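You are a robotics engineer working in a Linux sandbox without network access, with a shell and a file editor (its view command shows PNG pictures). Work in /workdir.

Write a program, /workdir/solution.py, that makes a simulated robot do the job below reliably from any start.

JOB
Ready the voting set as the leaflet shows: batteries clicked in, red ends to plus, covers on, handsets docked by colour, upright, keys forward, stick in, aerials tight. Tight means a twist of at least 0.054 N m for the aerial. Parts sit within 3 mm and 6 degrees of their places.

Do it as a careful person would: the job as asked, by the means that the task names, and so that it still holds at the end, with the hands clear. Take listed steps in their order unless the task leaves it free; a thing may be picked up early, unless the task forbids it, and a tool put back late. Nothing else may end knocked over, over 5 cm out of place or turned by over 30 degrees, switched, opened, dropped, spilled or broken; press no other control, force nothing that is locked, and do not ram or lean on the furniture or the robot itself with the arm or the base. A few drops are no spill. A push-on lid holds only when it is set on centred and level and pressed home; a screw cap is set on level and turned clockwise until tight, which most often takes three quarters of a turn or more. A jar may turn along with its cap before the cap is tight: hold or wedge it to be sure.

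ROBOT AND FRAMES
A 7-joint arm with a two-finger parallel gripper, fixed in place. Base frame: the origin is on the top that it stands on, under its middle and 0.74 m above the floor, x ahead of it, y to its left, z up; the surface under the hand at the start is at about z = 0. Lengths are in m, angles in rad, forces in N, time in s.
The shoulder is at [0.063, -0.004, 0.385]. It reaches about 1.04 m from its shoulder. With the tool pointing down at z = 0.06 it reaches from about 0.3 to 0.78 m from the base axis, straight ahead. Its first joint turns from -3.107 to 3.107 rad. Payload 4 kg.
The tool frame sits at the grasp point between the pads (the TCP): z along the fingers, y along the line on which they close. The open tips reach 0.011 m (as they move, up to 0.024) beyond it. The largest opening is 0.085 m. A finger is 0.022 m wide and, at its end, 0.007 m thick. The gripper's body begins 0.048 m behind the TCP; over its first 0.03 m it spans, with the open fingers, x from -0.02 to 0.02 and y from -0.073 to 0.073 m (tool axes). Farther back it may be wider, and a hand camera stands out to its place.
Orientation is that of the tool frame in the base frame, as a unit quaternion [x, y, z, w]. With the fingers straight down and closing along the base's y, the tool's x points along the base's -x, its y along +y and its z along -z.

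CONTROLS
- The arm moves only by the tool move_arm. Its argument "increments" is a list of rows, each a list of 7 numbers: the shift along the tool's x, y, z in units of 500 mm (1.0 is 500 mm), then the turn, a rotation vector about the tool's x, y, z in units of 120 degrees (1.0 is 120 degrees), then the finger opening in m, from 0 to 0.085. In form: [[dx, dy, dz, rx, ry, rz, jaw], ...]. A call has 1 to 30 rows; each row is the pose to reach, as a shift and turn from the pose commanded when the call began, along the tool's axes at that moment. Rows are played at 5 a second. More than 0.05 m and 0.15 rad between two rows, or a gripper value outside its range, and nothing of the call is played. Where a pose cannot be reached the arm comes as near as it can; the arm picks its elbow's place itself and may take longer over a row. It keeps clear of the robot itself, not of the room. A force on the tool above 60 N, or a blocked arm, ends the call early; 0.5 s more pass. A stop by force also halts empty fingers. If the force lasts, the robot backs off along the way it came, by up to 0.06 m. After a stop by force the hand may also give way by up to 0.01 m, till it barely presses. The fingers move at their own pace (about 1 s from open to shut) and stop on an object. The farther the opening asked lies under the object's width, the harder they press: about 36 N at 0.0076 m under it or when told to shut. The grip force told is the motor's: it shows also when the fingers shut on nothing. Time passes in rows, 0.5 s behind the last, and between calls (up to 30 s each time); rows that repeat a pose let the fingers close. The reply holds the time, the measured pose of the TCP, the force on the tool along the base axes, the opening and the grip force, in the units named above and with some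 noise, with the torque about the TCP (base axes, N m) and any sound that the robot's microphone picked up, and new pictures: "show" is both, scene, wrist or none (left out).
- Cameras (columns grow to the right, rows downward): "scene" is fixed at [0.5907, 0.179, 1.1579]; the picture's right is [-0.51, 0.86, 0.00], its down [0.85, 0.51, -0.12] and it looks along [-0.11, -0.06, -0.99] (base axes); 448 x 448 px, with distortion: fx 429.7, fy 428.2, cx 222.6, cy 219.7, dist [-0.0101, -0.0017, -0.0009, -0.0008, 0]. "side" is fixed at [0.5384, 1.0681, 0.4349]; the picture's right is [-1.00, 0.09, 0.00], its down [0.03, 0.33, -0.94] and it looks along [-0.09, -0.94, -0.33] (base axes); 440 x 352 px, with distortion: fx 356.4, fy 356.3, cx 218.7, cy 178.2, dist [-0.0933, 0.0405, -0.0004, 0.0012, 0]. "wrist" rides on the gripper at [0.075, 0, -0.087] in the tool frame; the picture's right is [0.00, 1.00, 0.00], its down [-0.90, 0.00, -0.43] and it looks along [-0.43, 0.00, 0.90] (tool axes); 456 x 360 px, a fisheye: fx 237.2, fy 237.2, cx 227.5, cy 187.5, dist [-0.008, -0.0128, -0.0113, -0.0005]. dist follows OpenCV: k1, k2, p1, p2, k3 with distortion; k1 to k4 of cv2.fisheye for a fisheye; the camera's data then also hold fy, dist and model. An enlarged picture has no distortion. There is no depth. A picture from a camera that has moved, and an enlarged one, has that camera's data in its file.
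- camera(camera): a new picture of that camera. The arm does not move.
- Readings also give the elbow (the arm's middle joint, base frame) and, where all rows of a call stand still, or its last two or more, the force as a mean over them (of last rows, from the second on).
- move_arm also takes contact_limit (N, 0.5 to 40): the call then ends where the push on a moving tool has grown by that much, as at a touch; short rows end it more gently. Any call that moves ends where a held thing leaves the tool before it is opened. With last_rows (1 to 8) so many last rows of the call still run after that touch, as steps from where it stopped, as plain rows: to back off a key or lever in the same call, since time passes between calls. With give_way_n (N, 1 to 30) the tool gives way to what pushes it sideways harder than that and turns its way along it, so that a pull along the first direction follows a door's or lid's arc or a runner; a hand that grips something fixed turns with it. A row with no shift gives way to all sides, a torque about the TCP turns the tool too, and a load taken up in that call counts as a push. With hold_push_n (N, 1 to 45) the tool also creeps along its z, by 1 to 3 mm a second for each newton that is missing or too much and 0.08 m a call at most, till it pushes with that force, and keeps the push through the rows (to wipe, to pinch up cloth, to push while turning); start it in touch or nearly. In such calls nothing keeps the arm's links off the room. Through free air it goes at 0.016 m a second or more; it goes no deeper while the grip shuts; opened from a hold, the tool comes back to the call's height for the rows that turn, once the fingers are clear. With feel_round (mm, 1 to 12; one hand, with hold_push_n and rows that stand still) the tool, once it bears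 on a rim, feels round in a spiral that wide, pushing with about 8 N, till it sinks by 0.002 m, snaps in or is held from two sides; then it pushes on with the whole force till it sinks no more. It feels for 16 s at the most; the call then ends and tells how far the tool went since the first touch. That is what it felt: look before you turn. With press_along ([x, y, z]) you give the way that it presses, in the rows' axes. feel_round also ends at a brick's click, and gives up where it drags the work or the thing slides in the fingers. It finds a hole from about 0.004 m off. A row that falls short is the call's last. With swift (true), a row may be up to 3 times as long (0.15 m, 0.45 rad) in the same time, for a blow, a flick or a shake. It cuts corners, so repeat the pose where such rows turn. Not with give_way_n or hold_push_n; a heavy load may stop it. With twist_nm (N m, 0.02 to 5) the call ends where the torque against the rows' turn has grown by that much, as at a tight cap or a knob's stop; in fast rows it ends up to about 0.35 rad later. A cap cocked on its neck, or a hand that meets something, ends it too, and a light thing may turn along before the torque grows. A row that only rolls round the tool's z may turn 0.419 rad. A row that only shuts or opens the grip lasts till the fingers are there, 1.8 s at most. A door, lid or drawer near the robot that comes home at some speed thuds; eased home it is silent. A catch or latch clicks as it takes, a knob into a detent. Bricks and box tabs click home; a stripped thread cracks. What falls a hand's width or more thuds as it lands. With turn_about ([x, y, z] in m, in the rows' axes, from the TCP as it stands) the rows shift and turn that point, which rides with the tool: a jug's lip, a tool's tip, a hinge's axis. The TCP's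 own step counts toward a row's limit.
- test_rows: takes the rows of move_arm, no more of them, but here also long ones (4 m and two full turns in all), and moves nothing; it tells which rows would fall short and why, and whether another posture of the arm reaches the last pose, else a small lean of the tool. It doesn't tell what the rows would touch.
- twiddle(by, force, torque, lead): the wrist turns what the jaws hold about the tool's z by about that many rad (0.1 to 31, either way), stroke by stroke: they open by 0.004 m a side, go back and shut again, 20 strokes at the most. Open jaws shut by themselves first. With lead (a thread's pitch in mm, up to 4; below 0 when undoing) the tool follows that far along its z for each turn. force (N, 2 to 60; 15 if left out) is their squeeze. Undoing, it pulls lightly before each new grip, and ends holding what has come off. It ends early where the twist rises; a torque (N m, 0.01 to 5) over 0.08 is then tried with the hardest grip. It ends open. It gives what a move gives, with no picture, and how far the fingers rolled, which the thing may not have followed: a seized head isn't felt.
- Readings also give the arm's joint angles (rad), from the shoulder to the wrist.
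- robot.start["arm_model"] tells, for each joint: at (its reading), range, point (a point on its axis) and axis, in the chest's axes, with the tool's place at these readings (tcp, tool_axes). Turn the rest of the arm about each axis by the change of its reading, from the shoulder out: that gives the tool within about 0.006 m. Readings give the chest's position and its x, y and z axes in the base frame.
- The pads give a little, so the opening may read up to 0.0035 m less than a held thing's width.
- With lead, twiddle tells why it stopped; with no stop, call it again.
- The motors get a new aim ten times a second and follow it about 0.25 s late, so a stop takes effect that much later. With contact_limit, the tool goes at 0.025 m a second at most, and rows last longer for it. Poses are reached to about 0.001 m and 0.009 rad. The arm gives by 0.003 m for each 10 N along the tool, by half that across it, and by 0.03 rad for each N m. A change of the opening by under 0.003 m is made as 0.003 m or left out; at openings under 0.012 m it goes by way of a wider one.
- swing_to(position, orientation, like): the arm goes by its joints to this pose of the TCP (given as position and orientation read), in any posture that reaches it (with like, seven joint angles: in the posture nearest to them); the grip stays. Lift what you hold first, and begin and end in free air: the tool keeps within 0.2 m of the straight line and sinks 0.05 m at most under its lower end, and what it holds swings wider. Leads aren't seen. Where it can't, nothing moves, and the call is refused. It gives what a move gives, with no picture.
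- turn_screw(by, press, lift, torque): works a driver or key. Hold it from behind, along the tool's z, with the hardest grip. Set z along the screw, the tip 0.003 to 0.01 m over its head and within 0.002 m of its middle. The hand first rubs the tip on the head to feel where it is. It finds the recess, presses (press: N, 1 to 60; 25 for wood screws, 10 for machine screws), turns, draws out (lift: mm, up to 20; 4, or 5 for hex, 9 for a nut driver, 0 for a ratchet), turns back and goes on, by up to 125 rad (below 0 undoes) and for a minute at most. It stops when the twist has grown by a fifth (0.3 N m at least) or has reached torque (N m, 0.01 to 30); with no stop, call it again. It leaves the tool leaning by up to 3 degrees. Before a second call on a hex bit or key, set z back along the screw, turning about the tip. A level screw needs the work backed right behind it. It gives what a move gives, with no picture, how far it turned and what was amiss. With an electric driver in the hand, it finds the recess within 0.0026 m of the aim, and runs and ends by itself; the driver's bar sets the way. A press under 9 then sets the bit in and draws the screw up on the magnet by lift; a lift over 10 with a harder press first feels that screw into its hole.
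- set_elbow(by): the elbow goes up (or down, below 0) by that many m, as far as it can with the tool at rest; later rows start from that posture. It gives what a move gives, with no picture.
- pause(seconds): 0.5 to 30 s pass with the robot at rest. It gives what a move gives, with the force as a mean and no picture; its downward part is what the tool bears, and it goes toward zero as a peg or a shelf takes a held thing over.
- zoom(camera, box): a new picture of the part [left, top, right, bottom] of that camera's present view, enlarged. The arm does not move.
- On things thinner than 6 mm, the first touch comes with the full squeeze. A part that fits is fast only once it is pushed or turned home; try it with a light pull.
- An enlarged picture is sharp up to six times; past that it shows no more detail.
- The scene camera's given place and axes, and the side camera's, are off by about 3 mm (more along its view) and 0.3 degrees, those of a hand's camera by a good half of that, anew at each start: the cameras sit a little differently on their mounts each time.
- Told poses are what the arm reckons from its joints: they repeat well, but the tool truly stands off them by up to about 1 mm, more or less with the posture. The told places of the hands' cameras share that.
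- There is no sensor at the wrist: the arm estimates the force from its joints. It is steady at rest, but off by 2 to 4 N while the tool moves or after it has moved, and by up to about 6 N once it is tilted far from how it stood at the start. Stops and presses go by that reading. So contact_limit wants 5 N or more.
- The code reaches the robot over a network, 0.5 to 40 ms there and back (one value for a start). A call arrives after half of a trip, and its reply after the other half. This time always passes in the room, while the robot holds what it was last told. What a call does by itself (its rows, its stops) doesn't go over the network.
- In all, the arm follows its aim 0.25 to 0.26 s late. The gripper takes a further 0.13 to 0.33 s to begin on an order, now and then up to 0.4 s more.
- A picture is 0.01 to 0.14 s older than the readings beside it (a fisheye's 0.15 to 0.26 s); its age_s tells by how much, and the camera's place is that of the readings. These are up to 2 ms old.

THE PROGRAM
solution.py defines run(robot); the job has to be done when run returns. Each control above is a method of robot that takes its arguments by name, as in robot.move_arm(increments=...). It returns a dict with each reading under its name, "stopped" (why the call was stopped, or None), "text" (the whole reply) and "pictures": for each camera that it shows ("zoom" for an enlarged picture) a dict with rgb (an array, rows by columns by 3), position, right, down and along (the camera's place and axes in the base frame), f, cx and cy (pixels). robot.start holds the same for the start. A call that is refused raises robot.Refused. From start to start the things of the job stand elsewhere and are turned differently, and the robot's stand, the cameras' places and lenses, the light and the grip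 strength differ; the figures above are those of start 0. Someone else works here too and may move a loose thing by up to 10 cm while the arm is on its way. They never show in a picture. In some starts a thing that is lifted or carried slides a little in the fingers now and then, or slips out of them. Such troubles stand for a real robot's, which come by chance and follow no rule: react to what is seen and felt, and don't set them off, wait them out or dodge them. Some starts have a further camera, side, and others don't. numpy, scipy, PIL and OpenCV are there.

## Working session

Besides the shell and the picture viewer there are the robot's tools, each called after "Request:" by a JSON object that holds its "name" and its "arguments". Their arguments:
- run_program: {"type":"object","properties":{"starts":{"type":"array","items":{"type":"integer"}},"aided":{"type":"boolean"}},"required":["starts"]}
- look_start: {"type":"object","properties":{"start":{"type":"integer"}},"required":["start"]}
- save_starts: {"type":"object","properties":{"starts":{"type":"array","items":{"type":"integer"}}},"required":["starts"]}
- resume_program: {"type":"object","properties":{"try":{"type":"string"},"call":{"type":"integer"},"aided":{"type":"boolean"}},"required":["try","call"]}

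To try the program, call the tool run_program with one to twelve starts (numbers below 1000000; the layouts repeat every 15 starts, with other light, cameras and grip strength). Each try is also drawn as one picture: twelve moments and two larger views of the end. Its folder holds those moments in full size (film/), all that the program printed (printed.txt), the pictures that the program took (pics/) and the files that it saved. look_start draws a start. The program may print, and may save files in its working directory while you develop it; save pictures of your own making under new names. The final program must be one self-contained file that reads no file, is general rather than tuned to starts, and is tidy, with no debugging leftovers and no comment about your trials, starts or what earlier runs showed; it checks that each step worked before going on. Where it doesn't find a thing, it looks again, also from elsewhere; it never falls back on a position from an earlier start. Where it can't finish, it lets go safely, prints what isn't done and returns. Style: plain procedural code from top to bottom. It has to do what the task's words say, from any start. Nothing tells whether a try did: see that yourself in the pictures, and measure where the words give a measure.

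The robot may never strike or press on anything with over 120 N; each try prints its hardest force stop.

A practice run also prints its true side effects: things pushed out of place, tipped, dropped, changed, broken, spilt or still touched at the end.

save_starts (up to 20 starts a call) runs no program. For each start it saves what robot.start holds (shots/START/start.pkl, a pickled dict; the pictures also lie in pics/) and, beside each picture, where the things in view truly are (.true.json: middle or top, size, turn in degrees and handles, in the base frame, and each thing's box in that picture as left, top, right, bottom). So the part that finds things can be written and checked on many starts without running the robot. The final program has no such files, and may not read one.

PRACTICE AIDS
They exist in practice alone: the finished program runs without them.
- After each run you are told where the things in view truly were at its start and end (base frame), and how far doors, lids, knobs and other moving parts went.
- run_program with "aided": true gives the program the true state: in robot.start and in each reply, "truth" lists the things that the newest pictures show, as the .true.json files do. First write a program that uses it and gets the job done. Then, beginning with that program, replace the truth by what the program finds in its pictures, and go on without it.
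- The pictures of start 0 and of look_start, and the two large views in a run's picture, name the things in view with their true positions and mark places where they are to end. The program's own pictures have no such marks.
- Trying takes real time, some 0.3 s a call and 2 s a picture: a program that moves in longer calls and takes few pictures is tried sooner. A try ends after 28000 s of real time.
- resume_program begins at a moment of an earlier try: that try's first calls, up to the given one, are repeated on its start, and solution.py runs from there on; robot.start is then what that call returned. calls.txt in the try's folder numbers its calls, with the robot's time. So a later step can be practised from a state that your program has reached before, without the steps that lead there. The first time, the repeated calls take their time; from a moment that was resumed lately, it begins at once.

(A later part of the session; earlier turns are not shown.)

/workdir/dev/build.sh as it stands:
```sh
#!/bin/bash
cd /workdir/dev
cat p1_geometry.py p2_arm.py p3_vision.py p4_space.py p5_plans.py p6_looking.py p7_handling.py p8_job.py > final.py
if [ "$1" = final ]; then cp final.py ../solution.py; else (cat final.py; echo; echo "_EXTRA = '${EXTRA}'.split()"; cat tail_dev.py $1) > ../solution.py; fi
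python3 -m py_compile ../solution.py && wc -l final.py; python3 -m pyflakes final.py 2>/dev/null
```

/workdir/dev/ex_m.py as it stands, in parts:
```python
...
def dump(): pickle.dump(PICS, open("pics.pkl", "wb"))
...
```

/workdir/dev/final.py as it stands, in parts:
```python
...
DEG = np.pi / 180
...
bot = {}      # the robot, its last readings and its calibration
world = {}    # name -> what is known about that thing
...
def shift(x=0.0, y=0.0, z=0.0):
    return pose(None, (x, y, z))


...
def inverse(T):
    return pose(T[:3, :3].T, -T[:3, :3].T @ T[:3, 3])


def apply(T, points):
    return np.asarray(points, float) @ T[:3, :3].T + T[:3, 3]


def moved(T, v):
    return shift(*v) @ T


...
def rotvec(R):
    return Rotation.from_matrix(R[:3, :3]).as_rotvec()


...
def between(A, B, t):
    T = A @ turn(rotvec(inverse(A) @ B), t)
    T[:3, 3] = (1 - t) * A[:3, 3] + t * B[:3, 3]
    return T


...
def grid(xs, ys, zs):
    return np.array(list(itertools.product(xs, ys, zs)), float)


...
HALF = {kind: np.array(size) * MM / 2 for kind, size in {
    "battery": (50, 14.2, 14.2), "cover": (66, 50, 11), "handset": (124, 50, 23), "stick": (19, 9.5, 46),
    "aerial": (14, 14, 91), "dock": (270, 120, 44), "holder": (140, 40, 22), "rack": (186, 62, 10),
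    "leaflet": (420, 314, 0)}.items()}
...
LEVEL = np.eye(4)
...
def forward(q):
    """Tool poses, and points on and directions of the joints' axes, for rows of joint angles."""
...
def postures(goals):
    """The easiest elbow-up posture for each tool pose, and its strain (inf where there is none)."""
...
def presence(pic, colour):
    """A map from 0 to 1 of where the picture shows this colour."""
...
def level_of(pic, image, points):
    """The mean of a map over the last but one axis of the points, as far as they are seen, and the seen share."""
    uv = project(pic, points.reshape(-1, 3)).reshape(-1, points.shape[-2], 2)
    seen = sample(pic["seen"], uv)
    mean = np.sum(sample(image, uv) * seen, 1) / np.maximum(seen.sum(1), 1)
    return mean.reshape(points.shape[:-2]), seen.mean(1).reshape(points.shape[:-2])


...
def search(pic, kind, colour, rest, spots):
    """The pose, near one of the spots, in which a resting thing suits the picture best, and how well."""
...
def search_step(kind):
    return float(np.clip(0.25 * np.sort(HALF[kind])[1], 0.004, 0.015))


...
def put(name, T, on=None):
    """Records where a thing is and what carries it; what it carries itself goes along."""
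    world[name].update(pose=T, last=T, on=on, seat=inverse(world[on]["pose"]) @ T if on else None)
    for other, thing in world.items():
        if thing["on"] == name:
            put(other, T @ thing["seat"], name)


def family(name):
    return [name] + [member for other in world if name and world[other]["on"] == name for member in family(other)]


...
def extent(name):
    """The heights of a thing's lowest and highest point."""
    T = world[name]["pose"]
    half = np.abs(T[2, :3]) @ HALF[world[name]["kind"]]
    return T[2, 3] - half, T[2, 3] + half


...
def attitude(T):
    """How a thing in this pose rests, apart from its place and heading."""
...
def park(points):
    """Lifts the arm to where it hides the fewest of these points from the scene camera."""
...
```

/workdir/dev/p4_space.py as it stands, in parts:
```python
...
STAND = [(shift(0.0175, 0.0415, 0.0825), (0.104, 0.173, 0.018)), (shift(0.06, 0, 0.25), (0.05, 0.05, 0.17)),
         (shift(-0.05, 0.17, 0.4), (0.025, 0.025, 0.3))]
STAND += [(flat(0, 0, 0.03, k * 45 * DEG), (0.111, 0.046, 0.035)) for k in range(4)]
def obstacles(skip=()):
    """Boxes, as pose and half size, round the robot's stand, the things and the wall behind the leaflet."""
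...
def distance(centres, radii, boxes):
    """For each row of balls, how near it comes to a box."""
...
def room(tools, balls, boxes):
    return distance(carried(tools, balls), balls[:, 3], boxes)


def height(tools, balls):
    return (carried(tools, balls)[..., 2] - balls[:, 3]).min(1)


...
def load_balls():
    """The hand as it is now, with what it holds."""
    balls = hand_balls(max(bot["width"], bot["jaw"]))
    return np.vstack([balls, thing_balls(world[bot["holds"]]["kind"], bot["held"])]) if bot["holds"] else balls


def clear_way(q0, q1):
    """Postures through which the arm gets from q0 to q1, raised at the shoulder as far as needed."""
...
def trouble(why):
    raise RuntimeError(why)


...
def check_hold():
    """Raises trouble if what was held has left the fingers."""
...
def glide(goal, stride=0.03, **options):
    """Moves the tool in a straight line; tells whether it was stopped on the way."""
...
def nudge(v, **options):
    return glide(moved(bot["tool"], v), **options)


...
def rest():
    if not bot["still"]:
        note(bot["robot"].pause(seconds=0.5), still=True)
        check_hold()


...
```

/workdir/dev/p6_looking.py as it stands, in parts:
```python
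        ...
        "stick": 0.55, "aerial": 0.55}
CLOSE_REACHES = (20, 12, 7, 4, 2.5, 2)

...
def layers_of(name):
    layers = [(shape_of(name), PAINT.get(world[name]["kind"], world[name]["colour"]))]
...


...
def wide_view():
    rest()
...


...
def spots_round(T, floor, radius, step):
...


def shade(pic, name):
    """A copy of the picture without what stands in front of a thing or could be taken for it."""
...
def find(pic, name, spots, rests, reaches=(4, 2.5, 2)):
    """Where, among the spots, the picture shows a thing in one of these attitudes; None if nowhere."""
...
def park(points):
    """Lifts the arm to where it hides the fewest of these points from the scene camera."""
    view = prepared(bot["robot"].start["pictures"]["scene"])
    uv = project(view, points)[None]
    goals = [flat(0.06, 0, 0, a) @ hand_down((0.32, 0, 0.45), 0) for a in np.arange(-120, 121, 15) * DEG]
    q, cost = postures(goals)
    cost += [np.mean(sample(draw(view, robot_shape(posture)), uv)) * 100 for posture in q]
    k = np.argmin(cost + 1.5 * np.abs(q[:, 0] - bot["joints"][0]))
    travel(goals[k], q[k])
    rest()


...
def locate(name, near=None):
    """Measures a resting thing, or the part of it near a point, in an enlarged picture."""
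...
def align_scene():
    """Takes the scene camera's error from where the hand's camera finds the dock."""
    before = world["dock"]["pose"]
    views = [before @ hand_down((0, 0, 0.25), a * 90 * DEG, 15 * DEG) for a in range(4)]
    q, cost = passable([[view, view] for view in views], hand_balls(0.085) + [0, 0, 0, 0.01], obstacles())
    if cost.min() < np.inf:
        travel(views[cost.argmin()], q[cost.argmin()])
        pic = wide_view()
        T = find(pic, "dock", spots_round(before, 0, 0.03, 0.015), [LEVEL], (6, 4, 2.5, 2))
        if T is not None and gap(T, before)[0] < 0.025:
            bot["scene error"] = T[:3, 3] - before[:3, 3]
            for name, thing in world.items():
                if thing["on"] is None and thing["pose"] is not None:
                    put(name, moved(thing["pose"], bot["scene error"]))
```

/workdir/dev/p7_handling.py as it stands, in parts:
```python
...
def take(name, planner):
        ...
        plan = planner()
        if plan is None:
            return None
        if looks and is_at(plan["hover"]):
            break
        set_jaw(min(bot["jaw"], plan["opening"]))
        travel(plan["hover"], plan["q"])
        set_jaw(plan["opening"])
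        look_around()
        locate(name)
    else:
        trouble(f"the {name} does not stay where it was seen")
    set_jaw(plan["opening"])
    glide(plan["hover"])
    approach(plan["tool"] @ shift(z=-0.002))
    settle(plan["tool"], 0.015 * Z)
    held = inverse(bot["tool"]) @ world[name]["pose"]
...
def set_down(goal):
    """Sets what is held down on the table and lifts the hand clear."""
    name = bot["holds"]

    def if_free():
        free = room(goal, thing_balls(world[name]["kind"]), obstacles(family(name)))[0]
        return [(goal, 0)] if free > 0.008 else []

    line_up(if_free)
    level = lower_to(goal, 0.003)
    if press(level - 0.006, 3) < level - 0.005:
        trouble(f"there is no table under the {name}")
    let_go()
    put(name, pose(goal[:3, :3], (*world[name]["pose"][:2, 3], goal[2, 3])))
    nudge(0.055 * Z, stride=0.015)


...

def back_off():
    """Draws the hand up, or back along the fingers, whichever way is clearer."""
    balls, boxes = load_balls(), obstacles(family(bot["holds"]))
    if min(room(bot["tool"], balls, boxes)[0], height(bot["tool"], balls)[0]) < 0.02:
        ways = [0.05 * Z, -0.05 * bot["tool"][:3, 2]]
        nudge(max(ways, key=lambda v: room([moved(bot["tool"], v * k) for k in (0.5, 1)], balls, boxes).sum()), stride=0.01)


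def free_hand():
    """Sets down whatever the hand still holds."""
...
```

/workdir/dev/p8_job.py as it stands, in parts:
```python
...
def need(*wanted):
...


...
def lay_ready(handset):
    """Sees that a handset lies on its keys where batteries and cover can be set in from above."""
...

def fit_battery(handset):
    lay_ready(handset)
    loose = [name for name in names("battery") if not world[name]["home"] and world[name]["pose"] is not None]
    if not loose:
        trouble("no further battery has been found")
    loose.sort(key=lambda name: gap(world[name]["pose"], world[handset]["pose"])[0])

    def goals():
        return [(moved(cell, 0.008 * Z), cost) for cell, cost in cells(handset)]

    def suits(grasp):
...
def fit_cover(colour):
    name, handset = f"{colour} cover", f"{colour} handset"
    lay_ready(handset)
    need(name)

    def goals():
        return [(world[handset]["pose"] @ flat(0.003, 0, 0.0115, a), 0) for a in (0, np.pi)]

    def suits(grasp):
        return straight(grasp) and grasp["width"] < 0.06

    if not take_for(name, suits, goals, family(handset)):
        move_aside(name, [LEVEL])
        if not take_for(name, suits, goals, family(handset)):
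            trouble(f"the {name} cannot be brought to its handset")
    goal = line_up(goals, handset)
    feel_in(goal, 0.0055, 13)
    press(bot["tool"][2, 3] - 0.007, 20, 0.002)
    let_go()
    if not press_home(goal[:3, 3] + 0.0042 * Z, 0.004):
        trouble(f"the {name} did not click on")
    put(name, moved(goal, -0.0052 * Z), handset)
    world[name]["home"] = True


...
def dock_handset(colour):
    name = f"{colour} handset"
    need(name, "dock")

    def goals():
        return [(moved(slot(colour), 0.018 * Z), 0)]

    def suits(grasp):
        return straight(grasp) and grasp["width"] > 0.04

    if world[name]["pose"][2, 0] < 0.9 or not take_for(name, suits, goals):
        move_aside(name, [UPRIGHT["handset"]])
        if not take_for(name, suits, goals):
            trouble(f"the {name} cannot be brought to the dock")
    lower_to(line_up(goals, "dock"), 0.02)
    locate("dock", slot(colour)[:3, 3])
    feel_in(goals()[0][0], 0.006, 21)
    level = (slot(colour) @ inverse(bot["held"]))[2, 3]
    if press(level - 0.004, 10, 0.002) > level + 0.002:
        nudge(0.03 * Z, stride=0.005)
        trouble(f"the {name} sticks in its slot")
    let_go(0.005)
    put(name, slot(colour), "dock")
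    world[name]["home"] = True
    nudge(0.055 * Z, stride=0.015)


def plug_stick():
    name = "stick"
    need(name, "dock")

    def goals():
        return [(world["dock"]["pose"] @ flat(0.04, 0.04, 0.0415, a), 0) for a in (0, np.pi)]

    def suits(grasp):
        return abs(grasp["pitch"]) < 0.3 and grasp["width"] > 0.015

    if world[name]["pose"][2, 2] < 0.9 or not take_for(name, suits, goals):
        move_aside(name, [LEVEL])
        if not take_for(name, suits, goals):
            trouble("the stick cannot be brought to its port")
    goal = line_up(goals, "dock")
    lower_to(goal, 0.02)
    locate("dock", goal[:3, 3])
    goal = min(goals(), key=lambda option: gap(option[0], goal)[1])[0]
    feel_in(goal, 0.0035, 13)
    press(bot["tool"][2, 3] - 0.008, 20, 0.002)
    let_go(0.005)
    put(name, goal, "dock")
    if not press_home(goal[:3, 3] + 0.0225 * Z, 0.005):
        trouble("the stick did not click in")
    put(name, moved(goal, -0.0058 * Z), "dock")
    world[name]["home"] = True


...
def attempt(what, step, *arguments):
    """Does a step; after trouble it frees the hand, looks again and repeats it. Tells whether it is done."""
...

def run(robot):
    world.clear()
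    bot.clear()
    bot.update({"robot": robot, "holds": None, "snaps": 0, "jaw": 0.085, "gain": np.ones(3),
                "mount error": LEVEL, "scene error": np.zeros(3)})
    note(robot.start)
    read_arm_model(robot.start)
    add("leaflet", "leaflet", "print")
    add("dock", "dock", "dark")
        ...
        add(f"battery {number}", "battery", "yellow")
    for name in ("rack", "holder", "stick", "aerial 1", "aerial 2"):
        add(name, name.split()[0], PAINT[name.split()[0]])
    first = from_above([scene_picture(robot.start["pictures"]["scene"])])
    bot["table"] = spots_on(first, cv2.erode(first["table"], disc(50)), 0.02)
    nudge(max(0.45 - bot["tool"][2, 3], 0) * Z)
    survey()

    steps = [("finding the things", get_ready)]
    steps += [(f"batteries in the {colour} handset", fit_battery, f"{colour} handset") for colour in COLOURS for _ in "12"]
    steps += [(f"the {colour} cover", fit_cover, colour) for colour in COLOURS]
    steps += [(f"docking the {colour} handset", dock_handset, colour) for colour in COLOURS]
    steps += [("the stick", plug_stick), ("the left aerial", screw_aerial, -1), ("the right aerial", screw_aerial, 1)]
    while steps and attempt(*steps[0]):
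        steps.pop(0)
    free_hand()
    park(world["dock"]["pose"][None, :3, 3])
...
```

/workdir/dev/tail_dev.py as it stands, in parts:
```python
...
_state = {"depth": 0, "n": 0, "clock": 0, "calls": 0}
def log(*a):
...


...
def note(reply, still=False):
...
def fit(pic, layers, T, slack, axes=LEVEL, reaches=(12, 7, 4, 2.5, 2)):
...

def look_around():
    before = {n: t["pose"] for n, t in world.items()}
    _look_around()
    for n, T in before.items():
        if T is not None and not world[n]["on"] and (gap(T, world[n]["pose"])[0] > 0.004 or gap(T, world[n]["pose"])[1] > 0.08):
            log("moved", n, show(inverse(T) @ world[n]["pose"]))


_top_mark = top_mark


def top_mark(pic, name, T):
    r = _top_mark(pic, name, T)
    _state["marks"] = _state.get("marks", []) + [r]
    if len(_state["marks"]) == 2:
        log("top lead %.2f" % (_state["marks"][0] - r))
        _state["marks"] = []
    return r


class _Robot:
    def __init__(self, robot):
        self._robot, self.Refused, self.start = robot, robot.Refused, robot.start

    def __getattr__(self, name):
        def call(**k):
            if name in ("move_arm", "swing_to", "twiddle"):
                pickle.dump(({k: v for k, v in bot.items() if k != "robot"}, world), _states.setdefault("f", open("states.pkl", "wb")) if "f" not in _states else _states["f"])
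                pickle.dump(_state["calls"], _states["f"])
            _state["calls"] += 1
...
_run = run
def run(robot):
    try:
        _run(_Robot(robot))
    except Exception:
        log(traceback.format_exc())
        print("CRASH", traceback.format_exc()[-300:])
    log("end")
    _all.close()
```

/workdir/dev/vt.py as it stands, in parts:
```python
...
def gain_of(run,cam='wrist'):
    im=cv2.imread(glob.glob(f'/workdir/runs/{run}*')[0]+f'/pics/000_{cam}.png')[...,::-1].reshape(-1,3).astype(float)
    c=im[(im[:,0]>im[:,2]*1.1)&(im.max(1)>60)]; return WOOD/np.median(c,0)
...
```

```bash
cd /workdir/runs/018_start8 && awk '{c=substr($2,2)+0} (c>=337 && c<=397)' all.txt | cut -d'q' -f1 | cut -c1-140; grep -A22 "c337  feel_in" log.txt | cut -c1-100
```

```text
404.9 c338 [452.3 224.7 102.0 -175.5 39.0 -0.0] F [-0.2, -0.1, -0.1] M [0.11, -0.13, -0.14] w 0.0499 42.7 
407.6 c339 [452.7 224.7 50.9 175.3 -38.8 0.5] F [0.9, -0.7, -1.7] M [-0.03, -0.11, -0.19] w 0.0499 43.7 
408.6 c340 [452.7 224.3 48.6 175.5 -38.8 -0.2] F [0.7, 0.0, -1.5] M [-0.11, -0.14, -0.16] w 0.0499 43.3 
409.4 c341 [452.9 224.9 47.7 175.5 -38.6 -0.2] F [0.7, -0.6, -1.3] M [0.03, -0.18, -0.21] w 0.0499 43.0 
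410.2 c342 [452.8 224.8 47.9 175.5 -38.6 -0.2] F [0.5, -0.7, -1.2] M [0.03, -0.2, -0.22] w 0.0499 43.0 
410.9 c343 [452.9 224.9 46.9 175.4 -38.8 0.0] F [-0.3, -1.3, 1.5] M [0.01, -0.32, -0.24] w 0.0499 43.1 
411.6 c344 [452.9 225.0 46.8 175.4 -38.8 0.2] F [-0.6, -1.4, 3.4] M [-0.05, -0.36, -0.26] w 0.0499 43.4 
412.4 c345 [452.4 223.9 48.9 175.4 -38.8 -0.2] F [-0.3, -0.5, -1.6] M [-0.05, -0.3, -0.25] w 0.0499 43.3 
413.3 c346 [451.6 224.4 48.8 175.4 -38.8 -0.2] F [-0.1, -0.2, -1.5] M [-0.09, -0.25, -0.25] w 0.0499 43.5 
414.1 c347 [451.4 224.4 47.4 175.7 -38.9 0.0] F [-0.4, 0.1, -1.4] M [-0.06, -0.26, -0.26] w 0.0499 43.2 
414.8 c348 [451.5 224.5 47.7 -175.5 38.8 -0.0] F [-0.6, 0.1, -0.8] M [-0.1, -0.25, -0.27] w 0.0499 43.2 
415.6 c349 [451.6 224.7 47.0 -175.6 38.9 0.2] F [-1.0, 0.1, 0.9] M [-0.11, -0.23, -0.25] w 0.0499 43.1 
416.3 c350 [451.7 224.7 47.0 -175.6 38.9 0.2] F [-1.1, 0.0, 2.1] M [-0.12, -0.18, -0.24] w 0.0499 42.9 
417.0 c351 [451.7 224.8 46.8 175.7 -38.9 -0.2] F [-1.5, -0.2, 4.3] M [-0.16, -0.08, -0.24] w 0.0499 42.6 
417.8 c352 [451.5 224.5 47.4 -175.5 38.8 -0.0] F [-0.6, 0.1, -0.6] M [-0.06, -0.27, -0.25] w 0.0499 43.4 
418.7 c353 [452.5 224.5 50.1 174.9 -38.5 0.2] F [0.1, -0.5, -1.0] M [0.12, -0.12, -0.28] w 0.0499 43.1 
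419.6 c354 [452.2 223.6 49.2 175.1 -38.7 1.3] F [0.2, -0.5, -0.7] M [0.26, -0.05, -0.23] w 0.0499 43.4 
420.5 c355 [452.1 223.5 49.1 175.7 -38.9 0.7] F [0.8, -0.4, -0.2] M [0.2, 0.07, -0.16] w 0.0499 42.9 
421.3 c356 [452.5 223.7 48.3 175.7 -38.9 0.7] F [1.1, -0.7, -0.6] M [0.23, 0.09, -0.18] w 0.0499 43.5 
422.0 c357 [452.3 223.5 46.9 175.7 -38.9 0.7] F [1.0, -0.5, -0.1] M [0.19, 0.1, -0.17] w 0.0499 43.4 
422.7 c358 [452.6 223.6 46.7 175.7 -39.1 1.1] F [1.0, -0.4, 1.9] M [0.13, 0.06, -0.14] w 0.0499 43.1 
423.4 c359 [452.6 223.7 46.5 175.5 -39.0 1.3] F [0.3, -0.3, 4.7] M [-0.03, 0.03, -0.16] w 0.0499 43.4 
424.2 c360 [452.2 223.3 48.8 175.7 -38.9 0.7] F [0.7, -0.4, -0.8] M [0.17, 0.0, -0.22] w 0.0499 43.0 
425.1 c361 [452.7 225.8 49.3 175.7 -38.9 0.7] F [0.9, -0.8, 0.4] M [0.07, 0.1, -0.21] w 0.0499 43.0 
426.0 c362 [452.8 225.9 49.1 174.9 -38.7 0.2] F [0.1, -0.4, 0.1] M [0.01, 0.03, -0.18] w 0.0499 43.3 
426.8 c363 [452.6 225.7 48.1 174.9 -38.7 0.2] F [0.0, -0.2, 0.2] M [0.01, 0.1, -0.19] w 0.0499 43.6 
427.5 c364 [452.5 225.8 47.1 174.9 -38.7 0.2] F [-0.3, -0.5, 0.3] M [0.0, 0.06, -0.14] w 0.0499 43.4 
428.2 c365 [452.5 225.7 45.7 174.9 -38.7 0.2] F [-0.8, 0.0, 0.3] M [-0.05, -0.02, -0.16] w 0.0499 43.2 
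428.9 c366 [452.4 225.9 44.6 174.9 -38.7 0.2] F [-0.7, -0.1, 0.4] M [0.03, 0.0, -0.12] w 0.0499 42.9 
429.7 c367 [452.4 225.9 44.8 174.9 -38.7 0.2] F [-0.6, -0.1, 0.4] M [0.0, 0.01, -0.12] w 0.0499 43.1 
430.4 c368 [452.5 225.7 43.7 174.9 -38.7 0.2] F [-0.8, 0.2, 0.3] M [-0.04, -0.09, -0.14] w 0.0499 42.4 
431.1 c369 [452.6 225.8 42.3 174.9 -38.7 0.2] F [-0.6, 0.4, 0.7] M [-0.08, -0.06, -0.11] w 0.0499 43.1 
431.8 c370 [452.4 225.6 41.4 174.9 -38.7 0.2] F [-0.7, 0.4, 0.7] M [-0.07, -0.04, -0.11] w 0.0499 43.2 
432.6 c371 [452.8 225.9 39.2 174.9 -38.7 0.2] F [-1.1, 0.4, 0.6] M [-0.1, -0.23, -0.17] w 0.0499 42.7 
433.3 c372 [452.5 225.9 37.3 174.9 -38.7 0.2] F [-1.1, -0.3, 0.9] M [0.02, -0.27, -0.17] w 0.0499 42.7 
434.0 c373 [452.7 225.9 37.0 175.1 -38.7 0.2] F [-1.6, -0.9, 4.4] M [0.06, -0.27, -0.14] w 0.0499 43.6 
434.8 c374 [452.8 225.9 36.9 175.1 -38.7 0.4] F [-1.9, -0.7, 8.5] M [0.08, -0.26, -0.14] w 0.0499 43.3 
435.5 c375 [453.0 225.8 36.7 175.0 -38.7 0.4] F [-3.0, -1.2, 12.8] M [0.04, -0.23, -0.16] w 0.0499 43.0 
436.2 c376 [452.9 225.7 35.7 175.2 -38.8 0.2] F [-3.5, -2.7, 15.0] M [0.1, -0.45, -0.18] w 0.0499 43.0 
436.9 c377 [452.9 225.7 35.7 175.2 -38.8 0.2] F [-2.1, -0.6, 15.7] M [0.07, -0.4, -0.18] w 0.0499 42.8 
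437.6 c378 [453.0 225.8 35.9 175.1 -38.7 0.0] F [-1.9, -0.1, 4.2] M [0.05, -0.51, -0.16] w 0.0499 43.8 
439.2 c379 [452.9 225.7 35.9 175.1 -38.7 0.0] F [-1.3, -0.2, -0.1] M [-0.03, -0.3, -0.19] w 0.0656 0.1 
439.9 c380 [452.4 225.5 61.1 175.1 -38.7 0.0] F [-0.3, 0.2, -0.3] M [-0.02, -0.09, -0.18] w 0.0656 0.0 
441.6 c381 [452.4 225.1 60.9 174.7 -38.7 -0.2] F [-0.9, 0.4, 0.0] M [-0.14, -0.18, -0.2] w 0.0 33.1 
442.4 c382 [452.9 224.1 58.6 175.6 -38.9 -0.4] F [-0.9, 0.2, 0.7] M [-0.15, -0.2, -0.2] w 0.0 32.4 
443.3 c383 [453.5 224.5 54.8 -175.4 38.8 -0.7] F [-2.0, -0.6, 1.6] M [0.03, -0.42, -0.03] w 0.0 32.5 
444.2 c384 [453.4 224.6 53.8 175.4 -38.8 -0.5] F [-1.7, -0.4, 0.5] M [0.13, -0.35, -0.07] w 0.0 32.4 
445.0 c385 [453.2 224.5 50.7 175.4 -38.8 -0.5] F [-1.3, -0.1, 0.8] M [0.14, -0.3, -0.14] w 0.0 32.7 
445.7 c386 [453.4 224.8 47.3 175.4 -38.8 -0.5] F [-1.4, -0.1, 0.8] M [0.03, -0.38, -0.13] w 0.0 32.7 
446.4 c387 [453.3 224.9 46.6 175.5 -38.8 -0.4] F [-2.2, -0.6, 5.1] M [0.01, -0.41, -0.13] w 0.0 33.5 
447.1 c388 [453.4 224.9 46.4 175.6 -38.9 -0.4] F [-3.3, -0.7, 10.8] M [0.0, -0.38, -0.12] w 0.0 33.5 
447.9 c389 [453.5 225.0 46.3 175.6 -38.9 -0.4] F [-4.9, -1.5, 17.3] M [-0.02, -0.37, -0.12] w 0.0 33.8 
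448.6 c390 [453.6 225.1 46.2 175.5 -38.8 -0.2] F [-4.9, -3.0, 21.5] M [-0.05, -0.35, -0.1] w 0.0 33.9 
449.3 c391 [453.6 225.1 46.1 175.8 -38.7 0.0] F [-4.9, -1.8, 26.9] M [-0.02, -0.34, -0.12] w 0.0 33.4 
450.1 c392 [453.9 225.2 46.0 -175.7 38.7 -0.2] F [-5.3, -3.4, 33.0] M [-0.06, -0.3, -0.11] w 0.0 34.2 
450.8 c393 [454.0 225.2 45.9 -175.5 38.8 -0.2] F [-4.9, -2.1, 38.1] M [-0.02, -0.3, -0.12] w 0.0 34.5 
451.5 c394 [454.0 225.2 45.8 -175.3 38.6 -0.5] F [-4.6, -2.8, 43.8] M [-0.01, -0.26, -0.13] w 0.0 34.4 
452.2 c395 [454.1 225.3 45.8 -175.2 38.6 -0.7] F [-5.5, -2.7, 49.7] M [0.0, -0.22, -0.13] w 0.0 34.0 
453.4 c396 [454.5 225.3 46.4 175.6 -38.9 0.0] F [-2.1, -0.6, 12.5] M [0.01, -0.39, -0.15] w 0.0 33.7 
454.3 c397 [452.9 225.0 90.3 175.5 -39.0 -0.4] F [-1.0, 0.2, -0.8] M [-0.16, -0.23, -0.08] w 0.0 32.1 
  403.9 c337  feel_in [453.2 224.3 22.7 0.0 -0.0 -25.2] 0.0055 13
  408.6 c340   press 0.0416 4.5000
  411.6 c344    -> 0.0468
  413.3 c346   press 0.0416 4.5000
  417.0 c351    -> 0.0468
  420.5 c355   press 0.0416 4.5000
  423.4 c359    -> 0.0465
  426.0 c362   press 0.0416 4.5000
  431.8 c370    -> 0.0414
  431.8 c370  press 0.0344 20 0.0020
  436.2 c376   !!  ['heard: snap'] z 35.7 F [-3.5, -2.7, 15.0] w 0.0499
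  437.6 c378   -> 0.0357
  437.6 c378  let_go
  439.2 c379   -> orange cover
  439.2 c379  press_home [0.4532, 0.2243, 0.0269] 0.0040
  444.2 c384   press 0.0428 47 0.0030
  453.4 c396    -> 0.0458
  454.3 c397   -> True
  454.3 c397 fit_cover green
  454.3 c397  take green cover fn
  461.7 c402   fit f032 green d [0.8 0.3 -0.7 0.0 -0.0 0.1] share 1.00 at [598.2 187.9 4.8 -0.0 -0.0
  473.2 c411   -> {pitch=0.000 offset=0.000 width=0.050 opening=0.066 cost=0.174 total=0.225}
  473.2 c411  line_up fn green handset
```

```bash
cd /workdir/dev && cat > ld.py <<'E'
import pickle, sys, numpy as np
sys.path.insert(0, '/workdir/dev')
import final as F
def load(run, call):
    f = open(f'/workdir/runs/{run}/states.pkl', 'rb'); best = None
    while True:
        try:
            s = pickle.load(f); c = pickle.load(f)
        except Exception: break
        if c > call: break
        best = s, c
    (b, w), c = best
    F.bot.clear(); F.bot.update(b); F.world.clear(); F.world.update(w)
    return c
def show(T):
    return "None" if T is None else "[" + " ".join(f"{v:.1f}" for v in np.r_[T[:3, 3] * 1000, F.rotvec(T) / F.DEG]) + "]"
E
cat > t20.py <<'E'
from ld import *
print(load('018_start8', 642))
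import pickle
class R:
    start = pickle.load(open('/workdir/shots/8/start.pkl','rb'))
    def swing_to(self, **k):
        print(np.round(k['position'],3), np.round(k['like'],2)); raise SystemExit
F.bot['robot']=R()
print(F.bot['joints'])
F.park(F.bot['table'])
E
python3 t20.py; grep -c . /workdir/runs/018_start8/all.txt; awk '{c=substr($2,2)+0} (c>=0 && c<=16)' /workdir/runs/018_start8/all.txt | cut -c1-200
```

```text
642
[ 1.52   0.511  0.073  1.82  -0.761  0.258  0.105]
[0.06 0.32 0.45] [ 1.57  0.02 -0.    1.7  -0.    1.42  0.  ]
564
0.0 c0 [473.5 -266.5 362.3 -0.0 -179.9 -0.0] F [0.0, 0.0, 0.0] M [0.0, 0.0, 0.0] w 0.0851 0.1 q [-0.307, 0.483, 0.429, 1.398, -0.201, 1.304, -2.396]
1.9 c1 [472.9 -266.4 450.6 0.0 180.0 -0.2] F [0.6, -1.0, -1.4] M [0.33, -0.03, -0.03] w 0.0851 0.0 q [-0.312, 0.447, 0.45, 1.169, -0.188, 1.564, -2.417]
9.6 c2 [286.6 -226.5 449.7 166.3 -68.8 0.0] F [0.4, -1.2, 0.5] M [0.12, -0.06, 0.07] w 0.0851 0.0 q [-0.661, 0.019, 0.131, 1.7, -0.002, 1.422, 0.009]
10.6 c3 [286.6 -226.6 449.6 166.3 -68.8 0.0] F [0.5, -1.2, 0.5] M [0.11, -0.04, 0.06] w 0.0851 0.0 q [-0.661, 0.019, 0.131, 1.7, -0.002, 1.422, 0.009]
18.9 c8 [349.6 -330.1 150.0 163.9 -73.9 -0.4] F [-0.1, -0.4, 1.2] M [-0.03, -0.27, -0.03] w 0.0851 0.0 q [-0.85, 0.663, 0.002, 1.866, 0.005, 0.614, 0.0]
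19.9 c9 [349.9 -330.1 150.4 164.0 -73.7 -0.4] F [-0.1, -0.5, 1.2] M [-0.02, -0.27, -0.05] w 0.0851 0.0 q [-0.848, 0.661, 0.002, 1.866, 0.005, 0.614, 0.0]
22.2 c12 [474.1 -195.2 209.1 159.6 -69.0 7.3] F [-1.2, 0.1, -1.1] M [-0.28, -0.25, -0.14] w 0.0851 0.1 q [-0.284, 0.541, 0.122, 1.85, 0.07, 0.674, -0.48]
24.4 c13 [530.4 -12.1 272.2 159.1 -67.3 21.1] F [-0.7, -1.1, -0.6] M [0.09, -0.29, -0.21] w 0.0851 0.1 q [0.257, 0.422, 0.204, 1.833, 0.178, 0.733, -0.998]
25.4 c14 [530.4 -12.2 272.2 159.1 -67.3 20.9] F [-0.8, -1.0, -0.5] M [0.11, -0.3, -0.2] w 0.0851 0.1 q [0.255, 0.422, 0.204, 1.833, 0.176, 0.733, -0.998]
27.2 c16 [530.4 -12.2 272.2 159.1 -67.3 20.9] F [-0.8, -1.1, -0.6] M [0.12, -0.29, -0.19] w 0.0308 0.0 q [0.255, 0.422, 0.204, 1.833, 0.176, 0.733, -0.998]
```

```bash
cd /workdir/dev && cat mont.py && cat > m.py <<'E'
import sys, cv2, os
from mont import mont
run = sys.argv[1]; ids = sys.argv[2:]
import glob
run = glob.glob(f'/workdir/runs/{run}*')[0]
ims = [cv2.imread(f'{run}/f{int(i):03d}.jpg') for i in ids]
import numpy as np
n=len(ims); cols = 1 if n==1 else 2 if n<=4 else 3 if n<=9 else 4
size = {1:900,2:560,3:420,4:330}[cols]
rows=(n+cols-1)//cols
out=np.zeros((rows*size,cols*size,3),np.uint8)
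for k,(im,i) in enumerate(zip(ims,ids)):
    s=size/max(im.shape[:2]); im=cv2.resize(im,None,fx=s,fy=s,interpolation=cv2.INTER_AREA if s<1 else cv2.INTER_CUBIC)[:size,:size]
    cv2.putText(im,str(i),(4,18),0,0.6,(0,255,255),2)
    out[k//cols*size:k//cols*size+im.shape[0],k%cols*size:k%cols*size+im.shape[1]]=im
if os.path.exists('a.png'): os.remove('a.png')
cv2.imwrite('a.png',out)
E
python3 m.py 018 30 31 34 40 41 42 5 7 10
```

```text
import sys,pickle,numpy as np,cv2
def mont(ims,out,cols=3,size=560,labels=None):
    rows=(len(ims)+cols-1)//cols
    hs=[int(size*im.shape[0]/max(im.shape[:2])) for im in ims]; H=max(hs)
    M=np.zeros((rows*H,cols*size,3),np.uint8)
    for j,im in enumerate(ims):
        k=size/max(im.shape[:2]); im=cv2.resize(np.ascontiguousarray(im),(int(im.shape[1]*k),int(im.shape[0]*k)),interpolation=cv2.INTER_CUBIC)
        if labels: cv2.putText(im,str(labels[j]),(3,14),0,0.5,(255,255,0),1)
        M[(j//cols)*H:(j//cols)*H+im.shape[0],(j%cols)*size:(j%cols)*size+im.shape[1]]=im[:H]
    cv2.imwrite(out,M[...,::-1])
if __name__=="__main__":
    import glob
    d=glob.glob(f'/workdir/runs/{sys.argv[1]}*')[0]
    P=pickle.load(open(d+'/pics.pkl','rb'))
    cols=int(sys.argv[2]); size=int(sys.argv[3]); keys=sys.argv[4:] or list(P)
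    print(keys)
    mont([P[k]['rgb'] for k in keys],'/workdir/a.png',cols,size,keys)
```

View /workdir/dev/a.png

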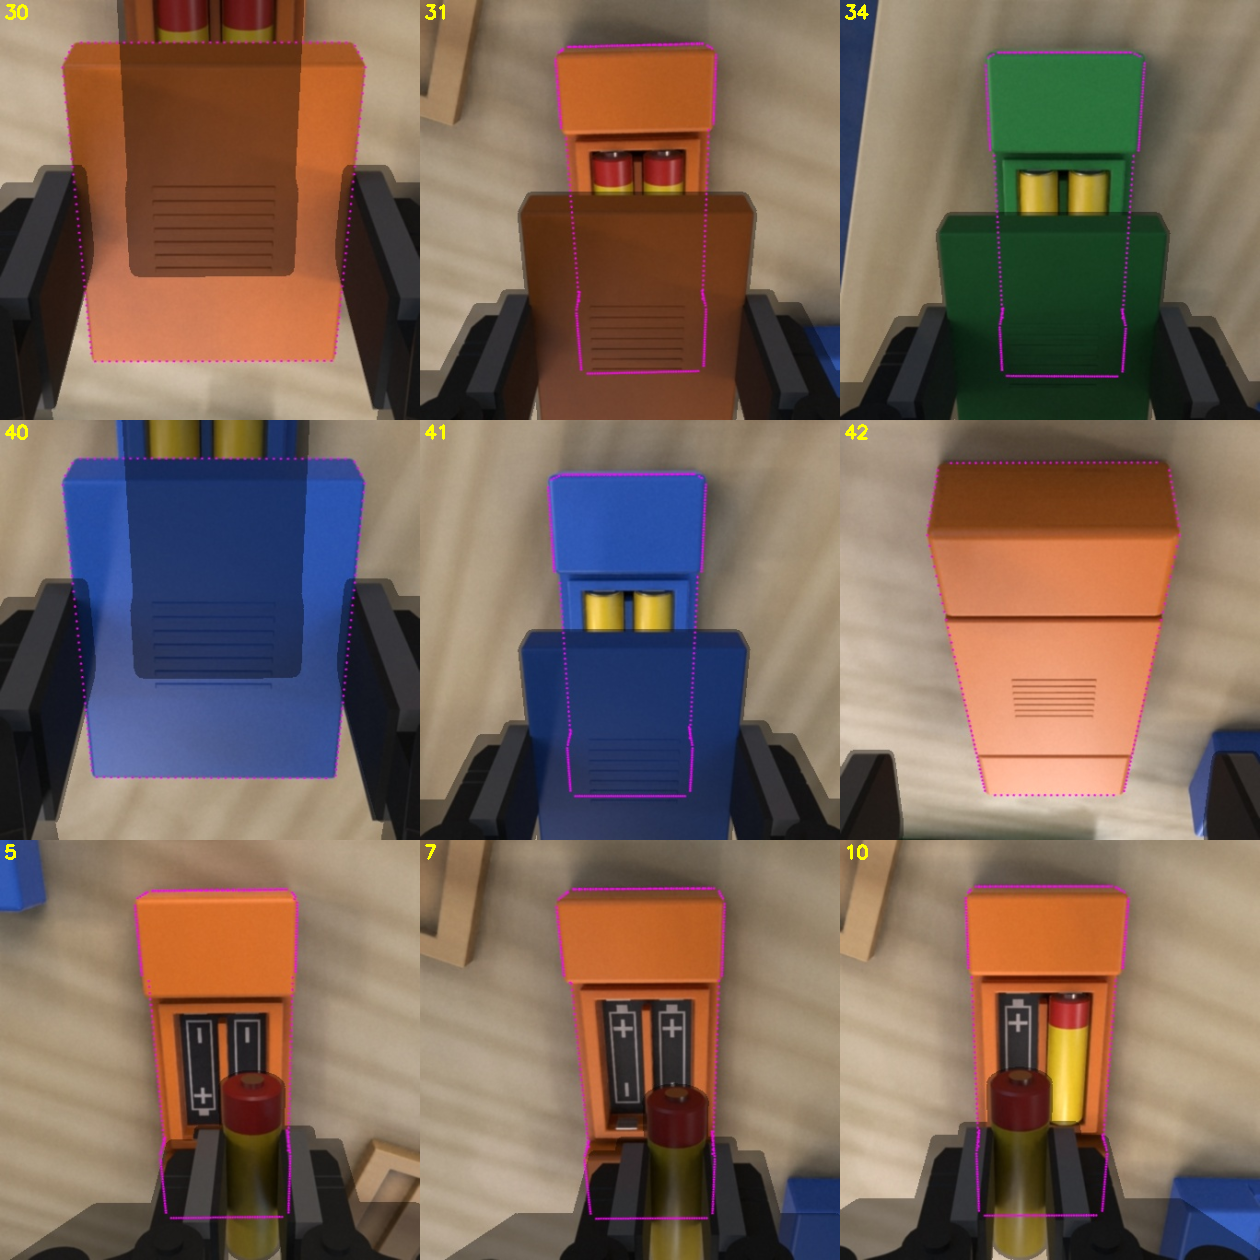

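```bash
cd /workdir/dev && ls ../shots/*/pics/*side.png | head -8; rm -f a.png; python3 - <<'E'
import cv2, glob, numpy as np
fs=sorted(glob.glob('/workdir/shots/*/pics/*side.png'))[:3]
ims=[cv2.imread(f) for f in fs]
ims=[cv2.resize(i,(440,352)) for i in ims]
cv2.imwrite('a.png',np.hstack(ims))
E
```

```text
../shots/0/pics/000_side.png
../shots/1/pics/000_side.png
../shots/10/pics/000_side.png
../shots/1004/pics/000_side.png
../shots/11/pics/000_side.png
../shots/12/pics/000_side.png
../shots/13/pics/000_side.png
../shots/14/pics/000_side.png
```

View /workdir/dev/a.png

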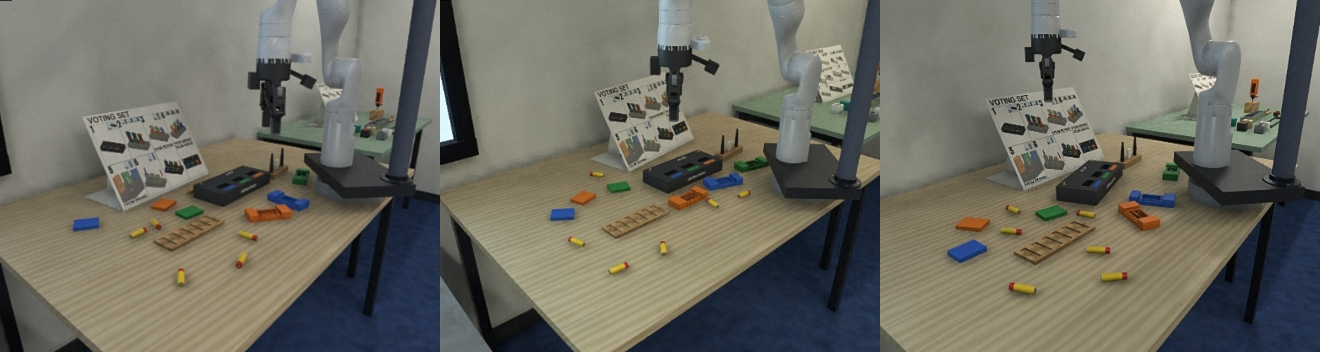

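```bash
cd /workdir/dev && cat > ed.py <<'E'
import sys
def sub(path, old, new, count=1):
    s = open(path).read()
    if s.count(old) < 1: raise SystemExit(f"NOT FOUND in {path}: {old[:70]!r}")
    if count == 1 and s.count(old) > 1: raise SystemExit(f"AMBIGUOUS in {path}: {old[:70]!r}")
    open(path, 'w').write(s.replace(old, new))
def func(path, name, new):
    """replace top-level function `name` with text `new` (empty removes it)"""
    import re
    s = open(path).read()
    m = re.search(r'^def %s\(.*?(?=^\S|\Z)' % name, s, re.S | re.M)
    # the signature line itself starts in column 0, so search from the next line
    i = s.index('def %s(' % name) if s.startswith('def %s(' % name) else s.index('\ndef %s(' % name) + 1
    j = s.index('\n', i) + 1
    m = re.search(r'^\S', s[j:], re.M)
    k = j + m.start() if m else len(s)
    tail = s[k:]
    body = new.strip('\n')
    s = s[:i] + ((body + ('\n\n\n' if tail else '\n')) if body else '') + tail
    open(path, 'w').write(s)
E
python3 - <<'E'
from ed import *
sub('p4_space.py', "(shift(-0.05, 0.17, 0.4), (0.025, 0.025, 0.3))", "(shift(-0.05, 0.17, 0.65), (0.03, 0.03, 0.55))")
func('p4_space.py', 'travel', '''
def swing(goal, like):
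    try:
        note(bot["robot"].swing_to(position=goal[:3, 3].tolist(), like=like.tolist(),
                                   orientation=Rotation.from_matrix(goal[:3, :3]).as_quat().tolist()))
    except bot["robot"].Refused:
        way = [between(bot["tool"], goal, t) for t in np.linspace(0.1, 1, 10)]
        if min(room(way, load_balls(), obstacles(family(bot["holds"]))).min(), height(way, load_balls()).min()) < 0.005:
            raise
        glide(goal, stride=0.02)
    if bot["stopped"]:
        rest()
        trouble("the arm was stopped in a swing")
    check_hold()


def travel(goal, q=None):
    """Swings the arm to a pose in free air, round what is in the way."""
    if q is None:
        (q,), (cost,) = postures([goal])
        if cost == np.inf:
            trouble("a place is out of reach")
    stops = clear_way(bot["joints"], q)
    if stops is None:
        trouble("there is no clear way for the arm")
    for stop in stops:
        parts = int(np.abs((stop - bot["joints"]) * [1, 1, 0.7, 0.7, 0.5, 0.5, 0]).max() / 0.9) + 1
        for like in np.linspace(bot["joints"], stop, parts + 1)[1:]:
            swing(goal if np.allclose(like, q) else forward(like[None])[0][0], like)
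''')
sub('p6_looking.py', "np.arange(-120, 121, 15) * DEG]\n    q, cost = postures(goals)", "np.arange(-120, 61, 15) * DEG]\n    q, cost = postures(goals)")
func('p6_looking.py', 'look_around', '''
def look_around():
    """Checks that the things near the hand are where they were, and follows any that has been moved."""
    wide = wide_view()
    for name, thing in world.items():
        if thing["pose"] is None or thing["on"] or name in (bot["holds"], "leaflet"):
            continue
        T, kind = thing["pose"], thing["kind"]
        if distance(bot["tool"][None, None, :3, 3], 0, [(T, HALF[kind])])[0] > 0.2:
            continue
        pic, floor, how, step = shade(wide, name), extent(name)[0], attitude(T), search_step(kind)
        top = grid(np.linspace(-0.8, 0.8, 5), (-0.6, 0, 0.6), (0.5,)) * (np.abs(how[:3, :3]) @ HALF[kind])
        (bare,), (seen,) = level_of(pic, presence(pic, "table"), apply(T @ inverse(how), top)[None])
        if seen < 0.25:
            continue
        near, share = fit(pic, layers_of(name)[:1], T, (0.003, 0.003, 0, 0, 0, 0.03), reaches=WIDE_REACHES)
        if share > 0.65 and bare < 0.5 or kind in ("rack", "holder"):
            if share > 0.65 and seen > 0.95:
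                put(name, near)
            continue
        found = find(pic, name, spots_round(T, floor, 3 * step, step), [how], WIDE_REACHES)
        if found is None and bare > 0.5:
            found = find(pic, name, spots_round(T, 0, 0.12, step), [how], WIDE_REACHES)
            if found is None:
                thing["pose"] = None
                trouble(f"the {name} is no longer where it was")
        if found is not None and (bare > 0.5 or fit(pic, layers_of(name)[:1], found, [0] * 6, reaches=(2,))[1] > share):
            put(name, found)
''')
sub('p6_looking.py', "CLOSE_REACHES = (20, 12, 7, 4, 2.5, 2)", "WIDE_REACHES = (7, 4, 2.5, 2)\nCLOSE_REACHES = (20, 12) + WIDE_REACHES")
sub('p6_looking.py', '[LEVEL], (6, 4, 2.5, 2))', '[LEVEL], WIDE_REACHES)')
sub('p7_handling.py', '''goal[2, 3])))
    nudge(0.055 * Z, stride=0.015)''', '''goal[2, 3])))
    back_off()''')
func('p7_handling.py', 'back_off', '''
def back_off():
    """Draws the hand up, or back along the fingers, whichever way is clearer."""
    balls, boxes = load_balls(), obstacles(family(bot["holds"]))
    if min(room(bot["tool"], balls, boxes)[0], height(bot["tool"], balls)[0]) < 0.02:
        ways = [0.06 * Z, -0.06 * bot["tool"][:3, 2]]
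        free = [room([moved(bot["tool"], v * k) for k in (0.3, 0.6, 1)], balls, boxes) for v in ways]
        nudge(ways[np.argmax(np.sum(free, 1))], stride=0.012)
''')
sub('p8_job.py', '''def fit_battery(handset):
    lay_ready(handset)
''', '''def fit_battery(handset, count):
    if len(family(handset)) > count:
        return
    lay_ready(handset)
''')
sub('p8_job.py', '''f"{colour} handset"
    lay_ready(handset)
    need(name)
''', '''f"{colour} handset"
    if world[name]["home"]:
        return
    lay_ready(handset)
    need(name)
''')
sub('p8_job.py', '''    name = f"{colour} handset"
    need(name, "dock")
''', '''    name = f"{colour} handset"
    if world[name]["home"]:
        return
    need(name, "dock")
''')
sub('p8_job.py', '''    name = "stick"
    need(name, "dock")
''', '''    name = "stick"
    if world[name]["home"]:
        return
    need(name, "dock")
''')
s = open('p8_job.py').read()
i = s.index('    steps = [("finding the things", get_ready)]')
s = s[:i] + '''    attempt("finding the things", get_ready)
    work()
'''
s = s.replace('''def run(robot):''', '''def work():
    steps = [(f"batteries in the {colour} handset", fit_battery, f"{colour} handset", count)
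             for colour in COLOURS for count in (1, 2)]
    steps += [(f"the {colour} cover", fit_cover, colour) for colour in COLOURS]
    steps += [(f"docking the {colour} handset", dock_handset, colour) for colour in COLOURS]
    steps += [("the stick", plug_stick), ("the left aerial", screw_aerial, -1), ("the right aerial", screw_aerial, 1)]
    while steps and attempt(*steps[0]):
        steps.pop(0)
    free_hand()
    park(world["dock"]["pose"][None, :3, 3])
    print("Not done: " + "; ".join(dict.fromkeys(step[0] for step in steps)) if steps else "The voting set is ready.")


def run(robot):''')
open('p8_job.py', 'w').write(s)
sub('tail_dev.py', '''    try:
        _run(_Robot(robot))
''', '''    try:
        if "arm_model" in robot.start:
            pickle.dump(robot.start, open("start.pkl", "wb"))
            _run(_Robot(robot))
        else:
            _resume(_Robot(robot))
''')
open('tail_dev.py', 'a').write('''

def _restore(robot, folder, call):
    import glob, os
    folder = glob.glob("/workdir/runs/" + folder + "*")[0]
    f = open(folder + "/states.pkl", "rb")
    while True:
        try:
            s, c = pickle.load(f), pickle.load(f)
        except Exception:
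            break
        if c > call:
            break
        state = s
    bot.update(state[0]); world.update(state[1])
    bot["robot"] = robot
    _state["calls"] = call
    now = robot.start
    path = folder + "/start.pkl"
    robot.start = pickle.load(open(path if os.path.exists(path) else "/workdir/shots/%s/start.pkl" % folder.split("start")[-1], "rb"))
    pickle.dump(robot.start, open("start.pkl", "wb"))
    if "position" in now:
        note(now)
''')
E
cat > x.py <<'E'

def _resume(robot):
    _restore(robot, "018", 340)
    for k, d in enumerate([(0, 0), (0.001, 0.001)]):
        t0 = bot["tool"]
        nudge((*d, -0.001))
        r = note(robot.move_arm(increments=[[0, 0, 0, 0, 0, 0, bot["jaw"]]] * 5, hold_push_n=4, feel_round=2.5))
        log(r["text"])
        glide(t0)
        pic = locate("orange handset")
E
./build.sh x.py
```

```text
1713 final.py
```

Request:
{"name": "resume_program", "arguments": {"try": "018_start8", "call": 340}}

```text
start 8: the program ran to its end; ended at 409 s after 0 calls; force stops 0; side effects: vote orange lid is still touched; picture: runs/019_start8/film.png
truly, at the start (base frame, m): voting dock middle [0.532, -0.01, 0.027], turned -136.0 degrees; blue voting handset middle [0.324, 0.155, 0.012], turned -116.0 degrees; green voting handset middle [0.2, 0.052, 0.012], turned -125.0 degrees; orange voting handset middle [0.452, 0.229, 0.012], turned -25.0 degrees; battery middle [0.586, 0.42, 0.007], turned 54.0 degrees; battery middle [0.644, 0.258, 0.007], turned 21.0 degrees; blue battery cover middle [0.826, 0.295, 0.006], turned 168.0 degrees; battery middle [0.492, 0.409, 0.007], turned 36.0 degrees; battery middle [0.54, 0.369, 0.007], turned 82.0 degrees; green battery cover middle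 [0.599, 0.189, 0.006], turned -137.0 degrees; battery middle [0.481, 0.32, 0.007], turned -30.0 degrees; battery middle [0.717, 0.296, 0.007], turned 56.0 degrees; orange battery cover middle [0.711, 0.134, 0.006], turned -86.0 degrees; aerial middle [0.343, -0.21, 0.05], turned -155.0 degrees; aerial middle [0.253, -0.253, 0.05], turned -155.0 degrees; receiver stick middle [0.298, -0.232, 0.035], turned -155.0 degrees
truly, at the end (base frame, m): voting dock middle [0.532, -0.01, 0.027], turned -136.0 degrees; blue voting handset middle [0.326, 0.152, 0.012], turned -116.0 degrees; green voting handset middle [0.294, 0.347, 0.012], turned -118.0 degrees; orange voting handset middle [0.451, 0.226, 0.012], turned -25.0 degrees; battery middle [0.284, 0.348, 0.012], turned -118.0 degrees; battery middle [0.333, 0.146, 0.012], turned -116.0 degrees; blue battery cover middle [0.826, 0.295, 0.006], turned 168.0 degrees; battery middle [0.3, 0.34, 0.012], turned -119.0 degrees; battery middle [0.457, 0.233, 0.012], turned -25.0 degrees; green battery cover middle [0.599, 0.189, 0.006], turned -137.0 degrees; battery middle [0.45, 0.217, 0.012], turned -25.0 degrees; battery middle [0.317, 0.153, 0.012], turned -116.0 degrees; orange battery cover middle [0.454, 0.224, 0.03], turned -25.0 degrees; aerial middle [0.343, -0.21, 0.05], turned -155.0 degrees; aerial middle [0.253, -0.253, 0.05], turned -155.0 degrees; receiver stick middle [0.298, -0.232, 0.035], turned -155.0 degrees
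CRASH l last):
  File "solution.py", line 1858, in run
    _run(_Robot(robot))
    ~~~~^^^^^^^^^^^^^^^
  File "solution.py", line 1707, in run
    first = from_above([scene_picture(robot.start["pictures"]["scene"])])
                                      ~~~~~~~~~~~~~~~~~~~~~~~^^^^^^^^^
KeyError: 'scene'
```

```bash
cd /workdir/dev && sed -i 's/if "arm_model" in robot.start:/if robot.start["clock"] == 0:/' tail_dev.py && ./build.sh x.py
```

```text
1713 final.py
```

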